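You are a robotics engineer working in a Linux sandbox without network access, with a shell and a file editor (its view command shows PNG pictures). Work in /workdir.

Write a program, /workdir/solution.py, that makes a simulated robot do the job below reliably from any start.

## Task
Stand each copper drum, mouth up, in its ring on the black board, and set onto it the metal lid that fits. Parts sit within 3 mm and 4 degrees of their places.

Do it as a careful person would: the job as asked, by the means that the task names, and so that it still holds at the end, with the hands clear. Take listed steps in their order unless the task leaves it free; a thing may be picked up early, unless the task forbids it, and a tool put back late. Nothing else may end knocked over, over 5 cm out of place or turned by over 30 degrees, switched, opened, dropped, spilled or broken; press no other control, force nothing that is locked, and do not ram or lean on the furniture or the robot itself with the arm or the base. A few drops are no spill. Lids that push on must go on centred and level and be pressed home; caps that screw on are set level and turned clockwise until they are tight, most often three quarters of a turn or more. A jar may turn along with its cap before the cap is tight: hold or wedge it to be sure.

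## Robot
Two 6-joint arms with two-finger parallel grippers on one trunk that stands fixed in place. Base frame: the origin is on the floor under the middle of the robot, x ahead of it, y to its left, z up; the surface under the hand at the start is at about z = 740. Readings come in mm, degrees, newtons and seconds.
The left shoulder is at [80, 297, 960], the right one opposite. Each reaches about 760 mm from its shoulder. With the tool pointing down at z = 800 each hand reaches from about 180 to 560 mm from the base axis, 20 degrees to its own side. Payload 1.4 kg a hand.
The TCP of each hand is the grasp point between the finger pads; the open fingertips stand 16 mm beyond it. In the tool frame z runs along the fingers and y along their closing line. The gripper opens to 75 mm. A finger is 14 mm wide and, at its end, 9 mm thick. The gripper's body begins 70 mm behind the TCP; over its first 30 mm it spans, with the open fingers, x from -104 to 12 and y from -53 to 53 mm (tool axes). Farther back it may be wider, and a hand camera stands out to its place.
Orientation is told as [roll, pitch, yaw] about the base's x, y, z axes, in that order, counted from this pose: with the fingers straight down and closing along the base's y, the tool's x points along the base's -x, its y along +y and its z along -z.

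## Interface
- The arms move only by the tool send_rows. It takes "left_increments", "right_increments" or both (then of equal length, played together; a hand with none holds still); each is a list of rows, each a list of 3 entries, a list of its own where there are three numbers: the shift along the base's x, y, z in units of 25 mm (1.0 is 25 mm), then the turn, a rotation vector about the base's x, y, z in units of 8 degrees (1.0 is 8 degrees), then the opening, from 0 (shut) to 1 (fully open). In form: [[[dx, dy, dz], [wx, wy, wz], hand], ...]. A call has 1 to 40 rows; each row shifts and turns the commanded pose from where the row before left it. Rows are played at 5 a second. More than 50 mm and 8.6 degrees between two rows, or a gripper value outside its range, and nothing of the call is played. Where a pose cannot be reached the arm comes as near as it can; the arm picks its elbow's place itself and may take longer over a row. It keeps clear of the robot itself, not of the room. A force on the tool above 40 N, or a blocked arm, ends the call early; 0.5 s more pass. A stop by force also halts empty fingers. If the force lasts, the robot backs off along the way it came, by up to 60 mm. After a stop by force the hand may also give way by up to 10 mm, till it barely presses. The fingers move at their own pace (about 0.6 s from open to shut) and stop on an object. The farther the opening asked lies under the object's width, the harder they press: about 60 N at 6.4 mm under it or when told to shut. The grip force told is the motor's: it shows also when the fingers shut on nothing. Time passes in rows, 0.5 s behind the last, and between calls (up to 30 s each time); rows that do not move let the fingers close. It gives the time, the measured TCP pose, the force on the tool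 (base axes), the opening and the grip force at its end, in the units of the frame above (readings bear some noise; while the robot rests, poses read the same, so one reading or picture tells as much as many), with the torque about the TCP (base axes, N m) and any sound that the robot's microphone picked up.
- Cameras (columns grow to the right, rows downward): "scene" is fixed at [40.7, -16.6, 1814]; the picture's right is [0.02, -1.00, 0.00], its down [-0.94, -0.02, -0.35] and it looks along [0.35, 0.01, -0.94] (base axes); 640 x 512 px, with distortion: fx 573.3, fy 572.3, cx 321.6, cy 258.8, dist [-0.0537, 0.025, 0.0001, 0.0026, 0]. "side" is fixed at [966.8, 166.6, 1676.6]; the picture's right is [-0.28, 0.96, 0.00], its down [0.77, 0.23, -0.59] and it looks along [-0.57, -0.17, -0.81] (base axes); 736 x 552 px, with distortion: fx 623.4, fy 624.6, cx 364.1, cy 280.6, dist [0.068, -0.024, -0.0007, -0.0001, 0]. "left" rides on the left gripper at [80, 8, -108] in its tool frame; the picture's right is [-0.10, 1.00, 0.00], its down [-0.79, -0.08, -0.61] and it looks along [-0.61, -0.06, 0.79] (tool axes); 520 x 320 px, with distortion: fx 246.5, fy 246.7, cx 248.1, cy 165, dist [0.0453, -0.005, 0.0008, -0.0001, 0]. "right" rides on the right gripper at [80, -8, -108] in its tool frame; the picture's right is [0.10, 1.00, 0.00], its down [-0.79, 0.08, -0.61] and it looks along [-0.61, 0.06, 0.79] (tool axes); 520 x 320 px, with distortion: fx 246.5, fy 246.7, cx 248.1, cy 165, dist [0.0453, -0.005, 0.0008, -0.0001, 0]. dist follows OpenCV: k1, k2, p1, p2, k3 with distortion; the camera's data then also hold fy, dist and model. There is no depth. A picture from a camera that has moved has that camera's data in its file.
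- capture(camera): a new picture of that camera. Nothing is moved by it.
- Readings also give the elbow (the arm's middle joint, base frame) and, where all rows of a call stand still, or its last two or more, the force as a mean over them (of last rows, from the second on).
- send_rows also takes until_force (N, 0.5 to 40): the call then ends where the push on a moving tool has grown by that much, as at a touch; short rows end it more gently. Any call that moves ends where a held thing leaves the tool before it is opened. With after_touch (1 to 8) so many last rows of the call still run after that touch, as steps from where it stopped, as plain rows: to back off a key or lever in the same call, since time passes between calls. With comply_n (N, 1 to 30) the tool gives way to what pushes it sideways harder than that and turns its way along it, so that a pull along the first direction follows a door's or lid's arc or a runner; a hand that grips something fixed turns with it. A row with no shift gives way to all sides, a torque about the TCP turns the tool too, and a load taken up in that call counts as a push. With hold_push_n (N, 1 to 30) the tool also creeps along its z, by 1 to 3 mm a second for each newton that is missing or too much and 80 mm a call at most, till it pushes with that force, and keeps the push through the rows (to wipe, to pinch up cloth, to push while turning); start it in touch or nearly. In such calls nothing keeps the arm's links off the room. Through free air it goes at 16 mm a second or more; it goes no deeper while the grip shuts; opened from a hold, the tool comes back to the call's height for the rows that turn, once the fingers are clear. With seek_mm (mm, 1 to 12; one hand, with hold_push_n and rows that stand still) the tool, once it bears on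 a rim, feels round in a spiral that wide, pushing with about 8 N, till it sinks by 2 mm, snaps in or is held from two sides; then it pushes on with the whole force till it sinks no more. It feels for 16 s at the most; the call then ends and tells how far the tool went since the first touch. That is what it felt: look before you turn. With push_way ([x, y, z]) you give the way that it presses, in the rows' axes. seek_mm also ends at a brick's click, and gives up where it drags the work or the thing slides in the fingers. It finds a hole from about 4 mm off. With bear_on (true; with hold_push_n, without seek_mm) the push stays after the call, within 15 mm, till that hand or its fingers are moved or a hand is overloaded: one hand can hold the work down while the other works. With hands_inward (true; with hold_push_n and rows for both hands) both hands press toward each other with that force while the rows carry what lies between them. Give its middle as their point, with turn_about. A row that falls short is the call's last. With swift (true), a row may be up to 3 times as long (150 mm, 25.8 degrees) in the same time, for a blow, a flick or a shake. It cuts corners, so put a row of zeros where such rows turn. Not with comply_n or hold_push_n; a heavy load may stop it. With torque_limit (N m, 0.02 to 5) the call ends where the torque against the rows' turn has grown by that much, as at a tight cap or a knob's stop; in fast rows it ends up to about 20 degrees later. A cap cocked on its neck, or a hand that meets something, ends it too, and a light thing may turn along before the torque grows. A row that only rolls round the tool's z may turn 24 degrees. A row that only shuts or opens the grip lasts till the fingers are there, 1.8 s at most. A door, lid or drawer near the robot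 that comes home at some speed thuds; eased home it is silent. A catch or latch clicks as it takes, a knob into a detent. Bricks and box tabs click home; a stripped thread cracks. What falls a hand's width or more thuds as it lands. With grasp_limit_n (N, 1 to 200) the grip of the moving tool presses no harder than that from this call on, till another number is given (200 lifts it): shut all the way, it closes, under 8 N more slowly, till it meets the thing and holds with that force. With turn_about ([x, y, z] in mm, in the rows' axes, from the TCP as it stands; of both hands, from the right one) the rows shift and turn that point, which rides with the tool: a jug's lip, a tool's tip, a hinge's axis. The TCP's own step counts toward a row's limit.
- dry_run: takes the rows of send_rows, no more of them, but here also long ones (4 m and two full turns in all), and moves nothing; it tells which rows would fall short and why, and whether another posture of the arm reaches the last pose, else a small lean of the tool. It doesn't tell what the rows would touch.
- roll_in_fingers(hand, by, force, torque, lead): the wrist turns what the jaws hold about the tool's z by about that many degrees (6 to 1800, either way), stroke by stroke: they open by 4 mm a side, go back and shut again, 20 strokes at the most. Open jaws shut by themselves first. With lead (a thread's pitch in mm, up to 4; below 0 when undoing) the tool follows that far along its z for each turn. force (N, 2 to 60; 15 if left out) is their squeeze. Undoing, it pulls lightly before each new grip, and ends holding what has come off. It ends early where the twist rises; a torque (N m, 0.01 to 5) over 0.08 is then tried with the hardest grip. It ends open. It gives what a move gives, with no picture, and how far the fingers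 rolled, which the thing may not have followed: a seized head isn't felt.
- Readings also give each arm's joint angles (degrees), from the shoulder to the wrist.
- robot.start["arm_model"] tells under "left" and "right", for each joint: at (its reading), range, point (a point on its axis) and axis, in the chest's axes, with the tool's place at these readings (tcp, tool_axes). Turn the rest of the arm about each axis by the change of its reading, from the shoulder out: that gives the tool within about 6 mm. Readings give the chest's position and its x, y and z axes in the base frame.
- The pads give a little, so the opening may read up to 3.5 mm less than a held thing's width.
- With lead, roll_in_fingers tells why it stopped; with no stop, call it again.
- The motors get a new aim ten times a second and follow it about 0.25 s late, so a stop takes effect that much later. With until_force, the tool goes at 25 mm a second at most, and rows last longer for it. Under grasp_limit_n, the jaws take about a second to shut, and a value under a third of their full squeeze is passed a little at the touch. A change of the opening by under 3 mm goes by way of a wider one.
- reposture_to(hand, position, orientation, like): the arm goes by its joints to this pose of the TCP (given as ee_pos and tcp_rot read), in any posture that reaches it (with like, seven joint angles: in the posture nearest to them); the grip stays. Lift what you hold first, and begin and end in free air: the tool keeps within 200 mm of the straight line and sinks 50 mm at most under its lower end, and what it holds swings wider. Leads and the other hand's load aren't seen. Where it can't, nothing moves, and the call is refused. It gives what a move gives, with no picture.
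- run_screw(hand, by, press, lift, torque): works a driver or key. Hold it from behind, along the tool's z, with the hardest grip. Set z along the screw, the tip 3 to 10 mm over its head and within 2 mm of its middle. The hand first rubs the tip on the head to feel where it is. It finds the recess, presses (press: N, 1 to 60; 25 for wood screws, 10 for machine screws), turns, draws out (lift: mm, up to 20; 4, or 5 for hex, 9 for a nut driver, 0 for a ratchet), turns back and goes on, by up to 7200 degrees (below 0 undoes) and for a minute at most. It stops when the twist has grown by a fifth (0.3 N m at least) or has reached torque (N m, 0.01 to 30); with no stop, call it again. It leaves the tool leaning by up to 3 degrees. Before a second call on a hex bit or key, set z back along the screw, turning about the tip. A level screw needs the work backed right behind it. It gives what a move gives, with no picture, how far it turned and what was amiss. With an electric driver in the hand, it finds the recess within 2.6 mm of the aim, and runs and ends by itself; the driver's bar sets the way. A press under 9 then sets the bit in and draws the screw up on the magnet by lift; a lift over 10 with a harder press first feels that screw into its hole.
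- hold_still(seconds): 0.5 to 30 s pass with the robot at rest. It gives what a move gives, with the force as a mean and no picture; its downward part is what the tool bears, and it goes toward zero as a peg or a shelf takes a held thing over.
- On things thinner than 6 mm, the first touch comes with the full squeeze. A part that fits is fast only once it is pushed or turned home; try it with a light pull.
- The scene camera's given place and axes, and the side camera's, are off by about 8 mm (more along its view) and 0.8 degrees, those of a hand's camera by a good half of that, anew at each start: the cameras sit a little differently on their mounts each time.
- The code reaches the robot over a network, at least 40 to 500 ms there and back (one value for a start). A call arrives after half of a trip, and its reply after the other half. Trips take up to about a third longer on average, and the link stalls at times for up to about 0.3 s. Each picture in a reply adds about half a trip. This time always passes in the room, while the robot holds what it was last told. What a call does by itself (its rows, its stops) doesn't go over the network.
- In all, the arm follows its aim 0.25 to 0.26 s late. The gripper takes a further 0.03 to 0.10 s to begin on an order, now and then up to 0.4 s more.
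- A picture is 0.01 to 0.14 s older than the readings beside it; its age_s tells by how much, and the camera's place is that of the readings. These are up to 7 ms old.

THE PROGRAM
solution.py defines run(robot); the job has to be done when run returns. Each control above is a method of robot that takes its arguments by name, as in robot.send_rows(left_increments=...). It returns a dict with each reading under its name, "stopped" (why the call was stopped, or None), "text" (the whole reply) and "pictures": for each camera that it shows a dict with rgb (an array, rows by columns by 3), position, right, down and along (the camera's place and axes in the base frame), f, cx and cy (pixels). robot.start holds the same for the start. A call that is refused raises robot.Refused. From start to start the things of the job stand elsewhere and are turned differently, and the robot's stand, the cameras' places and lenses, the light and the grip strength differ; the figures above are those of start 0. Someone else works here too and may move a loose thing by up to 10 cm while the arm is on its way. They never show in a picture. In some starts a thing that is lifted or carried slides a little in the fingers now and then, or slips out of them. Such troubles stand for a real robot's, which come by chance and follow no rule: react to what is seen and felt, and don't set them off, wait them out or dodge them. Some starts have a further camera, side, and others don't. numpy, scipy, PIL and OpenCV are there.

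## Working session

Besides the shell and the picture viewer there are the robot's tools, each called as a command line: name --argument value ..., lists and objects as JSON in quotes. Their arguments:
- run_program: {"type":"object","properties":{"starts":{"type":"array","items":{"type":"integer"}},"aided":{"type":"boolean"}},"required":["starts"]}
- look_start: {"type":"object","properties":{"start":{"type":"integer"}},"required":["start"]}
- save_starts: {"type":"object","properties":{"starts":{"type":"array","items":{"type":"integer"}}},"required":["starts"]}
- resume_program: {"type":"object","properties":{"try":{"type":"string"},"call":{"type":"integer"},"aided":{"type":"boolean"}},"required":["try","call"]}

Start 0 reads:
time_s: 0.0
left_ee_pos: [297.8, 260.3, 1009.8]
left_tcp_rot: [0.4, -0.2, -0.1]
left_wrist_force: [-0.8, -0.7, 0.4]
left_torque: [0.03, 0.02, 0.0]
left_gripper_width: 75.0
left_grasp_force: 0.0
left_joint angles: [8.3, 2.8, 0.0, 94.9, 82.2, 90.4, 8.2]
left_elbow: [94.2, 294.5, 1226.1]
right_ee_pos: [304.8, -384.5, 960.2]
right_tcp_rot: [-0.1, 0.5, -0.3]
right_wrist_force: [0.6, -0.1, -0.2]
right_torque: [0.03, -0.03, 0.01]
right_gripper_width: 75.1
right_grasp_force: 0.0
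right_joint angles: [-16.2, 6.9, 0.0, 101.9, 71.7, 90.2, -16.0]
right_elbow: [108.5, -312.9, 1222.5]
chest position: [0.1, 0.1, 960.0]
chest axes: [[1.0, -0.0002, 0.0], [0.0002, 1.0, 0.0], [0.0, 0.0, 1.0]]
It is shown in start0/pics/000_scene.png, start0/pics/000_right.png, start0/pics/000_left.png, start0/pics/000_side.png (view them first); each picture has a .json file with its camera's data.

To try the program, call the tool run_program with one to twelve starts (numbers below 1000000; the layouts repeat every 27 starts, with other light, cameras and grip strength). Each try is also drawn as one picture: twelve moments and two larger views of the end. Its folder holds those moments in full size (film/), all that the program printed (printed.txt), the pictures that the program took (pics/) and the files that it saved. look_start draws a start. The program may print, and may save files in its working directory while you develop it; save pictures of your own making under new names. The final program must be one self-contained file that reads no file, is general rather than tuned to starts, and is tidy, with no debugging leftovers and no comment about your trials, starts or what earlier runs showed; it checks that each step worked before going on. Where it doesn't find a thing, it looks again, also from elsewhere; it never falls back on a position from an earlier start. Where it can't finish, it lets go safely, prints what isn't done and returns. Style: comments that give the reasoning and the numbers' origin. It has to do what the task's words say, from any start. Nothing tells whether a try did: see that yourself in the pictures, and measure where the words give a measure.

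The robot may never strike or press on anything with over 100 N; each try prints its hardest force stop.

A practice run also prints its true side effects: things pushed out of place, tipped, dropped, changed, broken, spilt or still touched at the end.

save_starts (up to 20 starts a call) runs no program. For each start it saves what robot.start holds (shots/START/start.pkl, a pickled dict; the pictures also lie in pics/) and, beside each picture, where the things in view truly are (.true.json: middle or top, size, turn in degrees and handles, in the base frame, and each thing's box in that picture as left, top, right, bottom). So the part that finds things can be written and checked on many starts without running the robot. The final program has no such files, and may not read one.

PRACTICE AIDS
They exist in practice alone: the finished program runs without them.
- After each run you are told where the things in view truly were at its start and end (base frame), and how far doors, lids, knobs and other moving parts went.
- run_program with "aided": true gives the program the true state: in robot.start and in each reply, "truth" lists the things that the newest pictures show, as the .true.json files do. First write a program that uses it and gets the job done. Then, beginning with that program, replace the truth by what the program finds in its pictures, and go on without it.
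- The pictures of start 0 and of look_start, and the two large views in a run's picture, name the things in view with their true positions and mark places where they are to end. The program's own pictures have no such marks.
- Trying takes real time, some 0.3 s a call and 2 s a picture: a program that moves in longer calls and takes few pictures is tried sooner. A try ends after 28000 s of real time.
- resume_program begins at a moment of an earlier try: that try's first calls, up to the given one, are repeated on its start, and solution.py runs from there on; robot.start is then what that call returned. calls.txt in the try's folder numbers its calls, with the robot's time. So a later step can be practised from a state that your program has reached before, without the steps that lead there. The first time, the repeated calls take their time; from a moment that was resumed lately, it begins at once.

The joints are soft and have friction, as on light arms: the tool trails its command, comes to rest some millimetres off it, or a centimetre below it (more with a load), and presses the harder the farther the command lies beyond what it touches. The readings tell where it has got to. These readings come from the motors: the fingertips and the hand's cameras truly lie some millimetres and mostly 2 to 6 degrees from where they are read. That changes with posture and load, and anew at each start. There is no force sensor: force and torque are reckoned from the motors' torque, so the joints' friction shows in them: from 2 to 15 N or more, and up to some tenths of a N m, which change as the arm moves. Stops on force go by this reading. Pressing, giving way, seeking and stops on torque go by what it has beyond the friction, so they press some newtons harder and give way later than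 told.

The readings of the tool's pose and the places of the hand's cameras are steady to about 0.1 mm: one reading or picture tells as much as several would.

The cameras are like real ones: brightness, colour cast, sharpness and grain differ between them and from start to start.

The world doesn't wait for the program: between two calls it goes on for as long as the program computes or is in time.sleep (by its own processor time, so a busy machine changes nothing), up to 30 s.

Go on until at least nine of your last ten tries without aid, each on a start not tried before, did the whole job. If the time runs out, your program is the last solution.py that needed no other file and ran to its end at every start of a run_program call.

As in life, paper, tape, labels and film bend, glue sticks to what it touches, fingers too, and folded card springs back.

```bash
cd /workdir; ls -laR . | head -50; for f in start0/pics/*.json; do echo $f; cat $f; echo; done; nproc; free -g; python3 -c "import cv2,scipy,numpy,sys;print(cv2.__version__,scipy.__version__,numpy.__version__,sys.version)"
```

```text
.:
total 16
drwxr-xr-x  4 agent agent 4096 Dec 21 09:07 .
drwxr-xr-x 22 root  root  4096 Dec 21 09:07 ..
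drwxr-xr-x  2 agent agent 4096 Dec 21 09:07 pics
drwxr-xr-x  3 agent agent 4096 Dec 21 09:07 start0

./pics:
total 8
drwxr-xr-x 2 agent agent 4096 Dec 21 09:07 .
drwxr-xr-x 4 agent agent 4096 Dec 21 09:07 ..

./start0:
total 12
drwxr-xr-x 3 agent agent 4096 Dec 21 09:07 .
drwxr-xr-x 4 agent agent 4096 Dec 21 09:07 ..
drwxr-xr-x 2 agent agent 4096 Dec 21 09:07 pics

./start0/pics:
total 1348
drwxr-xr-x 2 agent agent   4096 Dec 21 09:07 .
drwxr-xr-x 3 agent agent   4096 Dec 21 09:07 ..
-rw-r--r-- 1 agent agent    274 Jan  1  1970 000_left.json
-rw-r--r-- 1 agent agent 220221 Jan  1  1970 000_left.png
-rw-r--r-- 1 agent agent    275 Jan  1  1970 000_right.json
-rw-r--r-- 1 agent agent 207551 Jan  1  1970 000_right.png
-rw-r--r-- 1 agent agent    272 Jan  1  1970 000_scene.json
-rw-r--r-- 1 agent agent 411755 Jan  1  1970 000_scene.png
-rw-r--r-- 1 agent agent    274 Jan  1  1970 000_side.json
-rw-r--r-- 1 agent agent 509618 Jan  1  1970 000_side.png
start0/pics/000_left.json
{"position": [217.5, 266.4, 1117.0], "right": [0.0996, 0.995, 0.0073], "down": [0.7851, -0.0831, 0.6138], "along": [0.6113, -0.0554, -0.7895], "f": 246.5, "cx": 248.1, "cy": 165.0, "fy": 246.7, "dist": [0.0453, -0.005, 0.0008, -0.0001, 0], "model": "radial", "age_s": 0.048}
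start0/pics/000_right.json
{"position": [225.6, -391.4, 1068.7], "right": [-0.0927, 0.9957, 0.0004], "down": [0.7932, 0.0736, 0.6044], "along": [0.6017, 0.0563, -0.7967], "f": 246.5, "cx": 248.1, "cy": 165.0, "fy": 246.7, "dist": [0.0453, -0.005, 0.0008, -0.0001, 0], "model": "radial", "age_s": 0.049}
start0/pics/000_scene.json
{"position": [40.7, -16.6, 1814.0], "right": [0.0228, -0.9997, 0.0], "down": [-0.9353, -0.0213, -0.3533], "along": [0.3532, 0.0081, -0.9355], "f": 573.3, "cx": 321.6, "cy": 258.8, "fy": 572.3, "dist": [-0.0537, 0.025, 0.0001, 0.0026, 0], "model": "radial", "age_s": 0.026}
start0/pics/000_side.json
{"position": [966.8, 166.6, 1676.6], "right": [-0.2826, 0.9592, 0.0], "down": [0.7749, 0.2283, -0.5895], "along": [-0.5654, -0.1666, -0.8078], "f": 623.4, "cx": 364.1, "cy": 280.6, "fy": 624.6, "dist": [0.068, -0.024, -0.0007, -0.0001, 0], "model": "radial", "age_s": 0.039}
2
               total        used        free      shared  buff/cache   available
Mem:               3           0           3           0           0           3
Swap:              0           0           0
4.12.0 1.16.1 2.3.5 3.13.15 (main, Aug  5 2026, 12:25:43) [GCC 15.3.0]
```

View /workdir/start0/pics/000_scene.png

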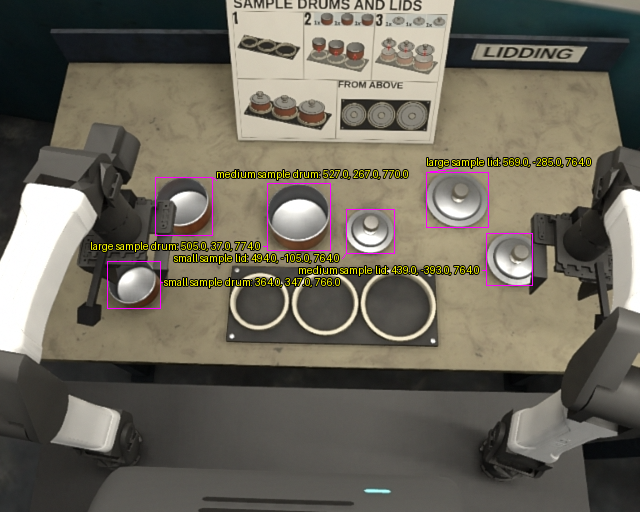

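View /workdir/start0/pics/000_right.png

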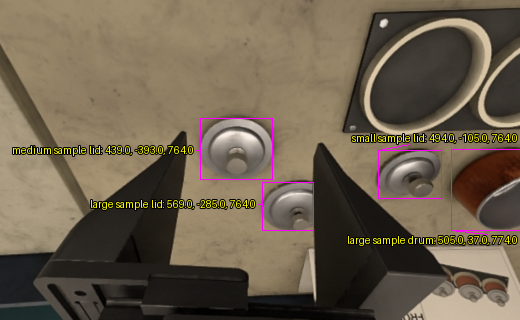

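View /workdir/start0/pics/000_left.png

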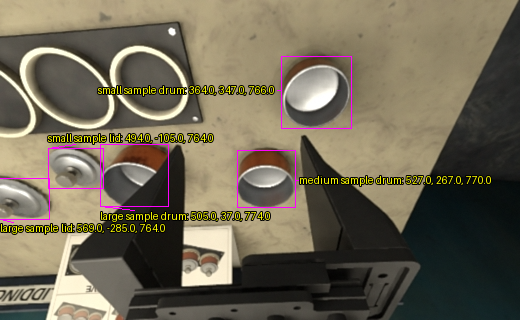

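View /workdir/start0/pics/000_side.png

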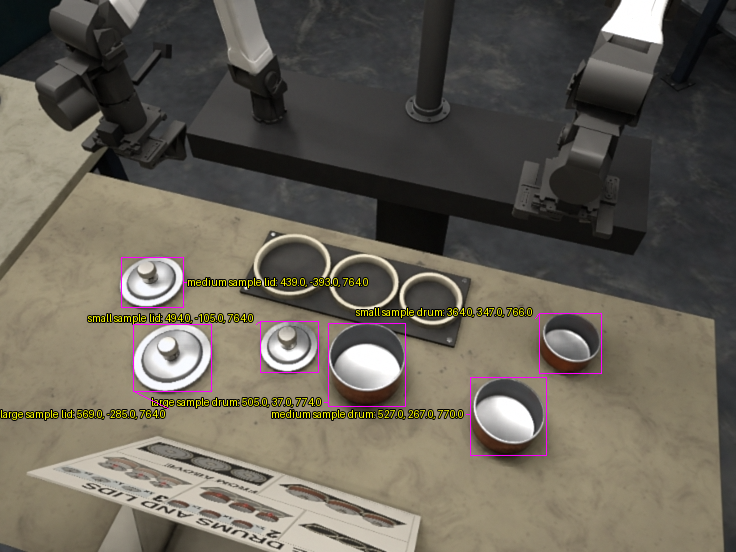

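save_starts --starts '[0,1,2,3,4,5,6,7,8,9,10,11,12,13,14,15,16,17,18,19]'

```text
shots/0: start.pkl, pics/000_scene.true.json, pics/000_right.true.json, pics/000_left.true.json, pics/000_side.true.json
shots/1: start.pkl, pics/000_scene.true.json, pics/000_right.true.json, pics/000_left.true.json, pics/000_side.true.json
shots/2: start.pkl, pics/000_scene.true.json, pics/000_right.true.json, pics/000_left.true.json, pics/000_side.true.json
shots/3: start.pkl, pics/000_scene.true.json, pics/000_right.true.json, pics/000_left.true.json, pics/000_side.true.json
shots/4: start.pkl, pics/000_scene.true.json, pics/000_right.true.json, pics/000_left.true.json, pics/000_side.true.json
shots/5: start.pkl, pics/000_scene.true.json, pics/000_right.true.json, pics/000_left.true.json, pics/000_side.true.json
shots/6: start.pkl, pics/000_scene.true.json, pics/000_right.true.json, pics/000_left.true.json, pics/000_side.true.json
shots/7: start.pkl, pics/000_scene.true.json, pics/000_right.true.json, pics/000_left.true.json, pics/000_side.true.json
shots/8: start.pkl, pics/000_scene.true.json, pics/000_right.true.json, pics/000_left.true.json, pics/000_side.true.json
shots/9: start.pkl, pics/000_scene.true.json, pics/000_right.true.json, pics/000_left.true.json, pics/000_side.true.json
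shots/10: start.pkl, pics/000_scene.true.json, pics/000_right.true.json, pics/000_left.true.json, pics/000_side.true.json
shots/11: start.pkl, pics/000_scene.true.json, pics/000_right.true.json, pics/000_left.true.json, pics/000_side.true.json
shots/12: start.pkl, pics/000_scene.true.json, pics/000_right.true.json, pics/000_left.true.json, pics/000_side.true.json
shots/13: start.pkl, pics/000_scene.true.json, pics/000_right.true.json, pics/000_left.true.json, pics/000_side.true.json
shots/14: start.pkl, pics/000_scene.true.json, pics/000_right.true.json, pics/000_left.true.json, pics/000_side.true.json
shots/15: start.pkl, pics/000_scene.true.json, pics/000_right.true.json, pics/000_left.true.json, pics/000_side.true.json
shots/16: start.pkl, pics/000_scene.true.json, pics/000_right.true.json, pics/000_left.true.json, pics/000_side.true.json
shots/17: start.pkl, pics/000_scene.true.json, pics/000_right.true.json, pics/000_left.true.json, pics/000_side.true.json
shots/18: start.pkl, pics/000_scene.true.json, pics/000_right.true.json, pics/000_left.true.json, pics/000_side.true.json
shots/19: start.pkl, pics/000_scene.true.json, pics/000_right.true.json, pics/000_left.true.json, pics/000_side.true.json
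```

save_starts --starts '[20,21,22,23,24,25,26,27,28,29,30,31,32,33,34,35,36,37,38,39]'

```text
shots/20: start.pkl, pics/000_scene.true.json, pics/000_right.true.json, pics/000_left.true.json, pics/000_side.true.json
shots/21: start.pkl, pics/000_scene.true.json, pics/000_right.true.json, pics/000_left.true.json, pics/000_side.true.json
shots/22: start.pkl, pics/000_scene.true.json, pics/000_right.true.json, pics/000_left.true.json, pics/000_side.true.json
shots/23: start.pkl, pics/000_scene.true.json, pics/000_right.true.json, pics/000_left.true.json, pics/000_side.true.json
shots/24: start.pkl, pics/000_scene.true.json, pics/000_right.true.json, pics/000_left.true.json, pics/000_side.true.json
shots/25: start.pkl, pics/000_scene.true.json, pics/000_right.true.json, pics/000_left.true.json, pics/000_side.true.json
shots/26: start.pkl, pics/000_scene.true.json, pics/000_right.true.json, pics/000_left.true.json, pics/000_side.true.json
shots/27: start.pkl, pics/000_scene.true.json, pics/000_right.true.json, pics/000_left.true.json, pics/000_side.true.json
shots/28: start.pkl, pics/000_scene.true.json, pics/000_right.true.json, pics/000_left.true.json, pics/000_side.true.json
shots/29: start.pkl, pics/000_scene.true.json, pics/000_right.true.json, pics/000_left.true.json, pics/000_side.true.json
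shots/30: start.pkl, pics/000_scene.true.json, pics/000_right.true.json, pics/000_left.true.json, pics/000_side.true.json
shots/31: start.pkl, pics/000_scene.true.json, pics/000_right.true.json, pics/000_left.true.json, pics/000_side.true.json
shots/32: start.pkl, pics/000_scene.true.json, pics/000_right.true.json, pics/000_left.true.json, pics/000_side.true.json
shots/33: start.pkl, pics/000_scene.true.json, pics/000_right.true.json, pics/000_left.true.json, pics/000_side.true.json
shots/34: start.pkl, pics/000_scene.true.json, pics/000_right.true.json, pics/000_left.true.json, pics/000_side.true.json
shots/35: start.pkl, pics/000_scene.true.json, pics/000_right.true.json, pics/000_left.true.json, pics/000_side.true.json
shots/36: start.pkl, pics/000_scene.true.json, pics/000_right.true.json, pics/000_left.true.json, pics/000_side.true.json
shots/37: start.pkl, pics/000_scene.true.json, pics/000_right.true.json, pics/000_left.true.json, pics/000_side.true.json
shots/38: start.pkl, pics/000_scene.true.json, pics/000_right.true.json, pics/000_left.true.json, pics/000_side.true.json
shots/39: start.pkl, pics/000_scene.true.json, pics/000_right.true.json, pics/000_left.true.json, pics/000_side.true.json
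```

```bash
cd /workdir; ls -R shots/0; cat shots/0/pics/000_scene.true.json; echo; python3 -c "
import pickle,numpy as np
s=pickle.load(open('shots/0/start.pkl','rb'))
for k,v in s.items():
    if k=='pictures':
        for c,p in v.items(): print(c,{a:(b.shape if a=='rgb' else b) for a,b in p.items()})
    else: print(k,':',v)
"
```

```text
shots/0:
pics
start.pkl

shots/0/pics:
000_left.json
000_left.png
000_left.true.json
000_right.json
000_right.png
000_right.true.json
000_scene.json
000_scene.png
000_scene.true.json
000_side.json
000_side.png
000_side.true.json
{"time_s": 0.0, "things": [{"name": "small sample drum", "centre": [364.0, 347.0, 766.0], "size": [93.0, 93.0, 52.0], "yaw": -102.0, "tilt": 0, "foot_top_z": [740.0, 792.0], "box": [107, 261, 160, 308]}, {"name": "small sample lid", "centre": [494.0, -105.0, 764.0], "size": [97.0, 97.0, 49.0], "yaw": -90.0, "tilt": 0, "foot_top_z": [740.0, 789.0], "handles": [[494.0, -105.0, 781.0]], "box": [346, 209, 394, 253]}, {"name": "medium sample drum", "centre": [527.0, 267.0, 770.0], "size": [107.0, 107.0, 60.0], "yaw": 7.0, "tilt": 0, "foot_top_z": [740.0, 800.0], "box": [155, 177, 212, 235]}, {"name": "medium sample lid", "centre": [439.0, -393.0, 764.0], "size": [111.0, 111.0, 49.0], "yaw": 138.0, "tilt": 0, "foot_top_z": [740.0, 789.0], "handles": [[439.0, -393.0, 781.0]], "box": [486, 233, 532, 285]}, {"name": "large sample drum", "centre": [505.0, 37.0, 774.0], "size": [123.0, 123.0, 68.0], "yaw": -90.0, "tilt": 0, "foot_top_z": [740.0, 808.0], "box": [267, 183, 330, 250]}, {"name": "large sample lid", "centre": [569.0, -285.0, 764.0], "size": [127.0, 127.0, 49.0], "yaw": -172.0, "tilt": 0, "foot_top_z": [740.0, 789.0], "handles": [[569.0, -285.0, 781.0]], "box": [426, 172, 488, 227]}]}
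stopped : None
text : time_s: 0.0
left_ee_pos: [297.8, 260.3, 1009.8]
left_tcp_rot: [0.4, -0.2, -0.1]
left_wrist_force: [-0.8, -0.7, 0.4]
left_torque: [0.03, 0.02, 0.0]
left_gripper_width: 75.0
left_grasp_force: 0.0
left_joint angles: [8.3, 2.8, 0.0, 94.9, 82.2, 90.4, 8.2]
left_elbow: [94.2, 294.5, 1226.1]
right_ee_pos: [304.8, -384.5, 960.2]
right_tcp_rot: [-0.1, 0.5, -0.3]
right_wrist_force: [0.6, -0.1, -0.2]
right_torque: [0.03, -0.03, 0.01]
right_gripper_width: 75.1
right_grasp_force: 0.0
right_joint angles: [-16.2, 6.9, 0.0, 101.9, 71.7, 90.2, -16.0]
right_elbow: [108.5, -312.9, 1222.5]
chest position: [0.1, 0.1, 960.0]
chest axes: [[1.0, -0.0002, 0.0], [0.0002, 1.0, 0.0], [0.0, 0.0, 1.0]]
time_s : 0.0
left_ee_pos : [297.8, 260.3, 1009.8]
left_tcp_rot : [0.4, -0.2, -0.1]
left_wrist_force : [-0.8, -0.7, 0.4]
left_torque : [0.03, 0.02, 0.0]
left_gripper_width : 75.0
left_grasp_force : 0.0
left_joint angles : [8.3, 2.8, 0.0, 94.9, 82.2, 90.4, 8.2]
left_elbow : [94.2, 294.5, 1226.1]
right_ee_pos : [304.8, -384.5, 960.2]
right_tcp_rot : [-0.1, 0.5, -0.3]
right_wrist_force : [0.6, -0.1, -0.2]
right_torque : [0.03, -0.03, 0.01]
right_gripper_width : 75.1
right_grasp_force : 0.0
right_joint angles : [-16.2, 6.9, 0.0, 101.9, 71.7, 90.2, -16.0]
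right_elbow : [108.5, -312.9, 1222.5]
chest position : [0.1, 0.1, 960.0]
chest axes : [[1.0, -0.0002, 0.0], [0.0002, 1.0, 0.0], [0.0, 0.0, 1.0]]
scene {'position': array([  40.7,  -16.6, 1814. ]), 'right': array([ 0.0228, -0.9997,  0.    ]), 'down': array([-0.9353, -0.0213, -0.3533]), 'along': array([ 0.3532,  0.0081, -0.9355]), 'f': 573.3, 'cx': 321.6, 'cy': 258.8, 'fy': 572.3, 'dist': array([-0.0537,  0.025 ,  0.0001,  0.0026,  0.    ]), 'model': 'radial', 'age_s': 0.026, 'rgb': (512, 640, 3)}
right {'position': array([ 225.6, -391.4, 1068.7]), 'right': array([-9.270e-02,  9.957e-01,  4.000e-04]), 'down': array([0.7932, 0.0736, 0.6044]), 'along': array([ 0.6017,  0.0563, -0.7967]), 'f': 246.5, 'cx': 248.1, 'cy': 165.0, 'fy': 246.7, 'dist': array([ 0.0453, -0.005 ,  0.0008, -0.0001,  0.    ]), 'model': 'radial', 'age_s': 0.049, 'rgb': (320, 520, 3)}
left {'position': array([ 217.5,  266.4, 1117. ]), 'right': array([0.0996, 0.995 , 0.0073]), 'down': array([ 0.7851, -0.0831,  0.6138]), 'along': array([ 0.6113, -0.0554, -0.7895]), 'f': 246.5, 'cx': 248.1, 'cy': 165.0, 'fy': 246.7, 'dist': array([ 0.0453, -0.005 ,  0.0008, -0.0001,  0.    ]), 'model': 'radial', 'age_s': 0.048, 'rgb': (320, 520, 3)}
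side {'position': array([ 966.8,  166.6, 1676.6]), 'right': array([-0.2826,  0.9592,  0.    ]), 'down': array([ 0.7749,  0.2283, -0.5895]), 'along': array([-0.5654, -0.1666, -0.8078]), 'f': 623.4, 'cx': 364.1, 'cy': 280.6, 'fy': 624.6, 'dist': array([ 0.068 , -0.024 , -0.0007, -0.0001,  0.    ]), 'model': 'radial', 'age_s': 0.039, 'rgb': (552, 736, 3)}
arm_model : {'left': {'at': [8.27, 2.84, 0.0, 94.87, 82.17, 90.42, 8.16], 'range': [[-148.0, 173.0], [-88.0, 118.0], [0.0, 0.0], [2.0, 175.0], [-88.0, 88.0], [2.0, 178.0], [-118.0, 118.0]], 'point': [[60.0, 300.0, -40.9], [79.8, 297.1, 0.0], [79.8, 297.1, 0.0], [92.8, 295.2, 263.7], [341.0, 259.1, 290.2], [380.2, 253.4, 216.3], [341.2, 259.4, 180.9]], 'axis': [[0.0, 0.0, -1.0], [0.1439, 0.9896, 0.0], [0.0, 0.0, 0.0], [0.1439, 0.9896, 0.0], [0.1439, 0.9896, 0.0], [0.9896, -0.1439, 0.002], [-0.003, -0.007, 1.0]], 'slides': [False, False, False, False, False, False, False], 'tcp': [297.6, 260.4, 49.8], 'tool_axes': [[-1.0, 0.002, -0.003], [0.002, 1.0, 0.007], [0.003, 0.007, -1.0]]}, 'right': {'at': [-16.23, 6.9, 0.0, 101.9, 71.7, 90.22, -15.97], 'range': [[-148.0, 173.0], [-88.0, 118.0], [0.0, 0.0], [2.0, 175.0], [-88.0, 88.0], [2.0, 178.0], [-118.0, 118.0]], 'point': [[60.0, -300.0, -40.9], [79.2, -305.6, 0.0], [79.2, -305.6, 0.0], [109.7, -314.4, 262.1], [350.9, -384.6, 239.9], [388.2, -395.5, 165.6], [350.0, -384.5, 130.6]], 'axis': [[0.0, 0.0, 1.0], [0.2795, 0.9602, 0.0], [0.0, 0.0, 0.0], [0.2795, 0.9602, 0.0], [0.2795, 0.9602, 0.0], [-0.9601, 0.2794, 0.0088], [-0.0095, -0.0012, -1.0]], 'slides': [False, False, False, False, False, False, False], 'tcp': [304.7, -384.5, 0.1], 'tool_axes': [[-0.9999, 0.0045, 0.0095], [0.0045, 1.0, -0.0013], [-0.0095, -0.0012, -1.0]]}}
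```

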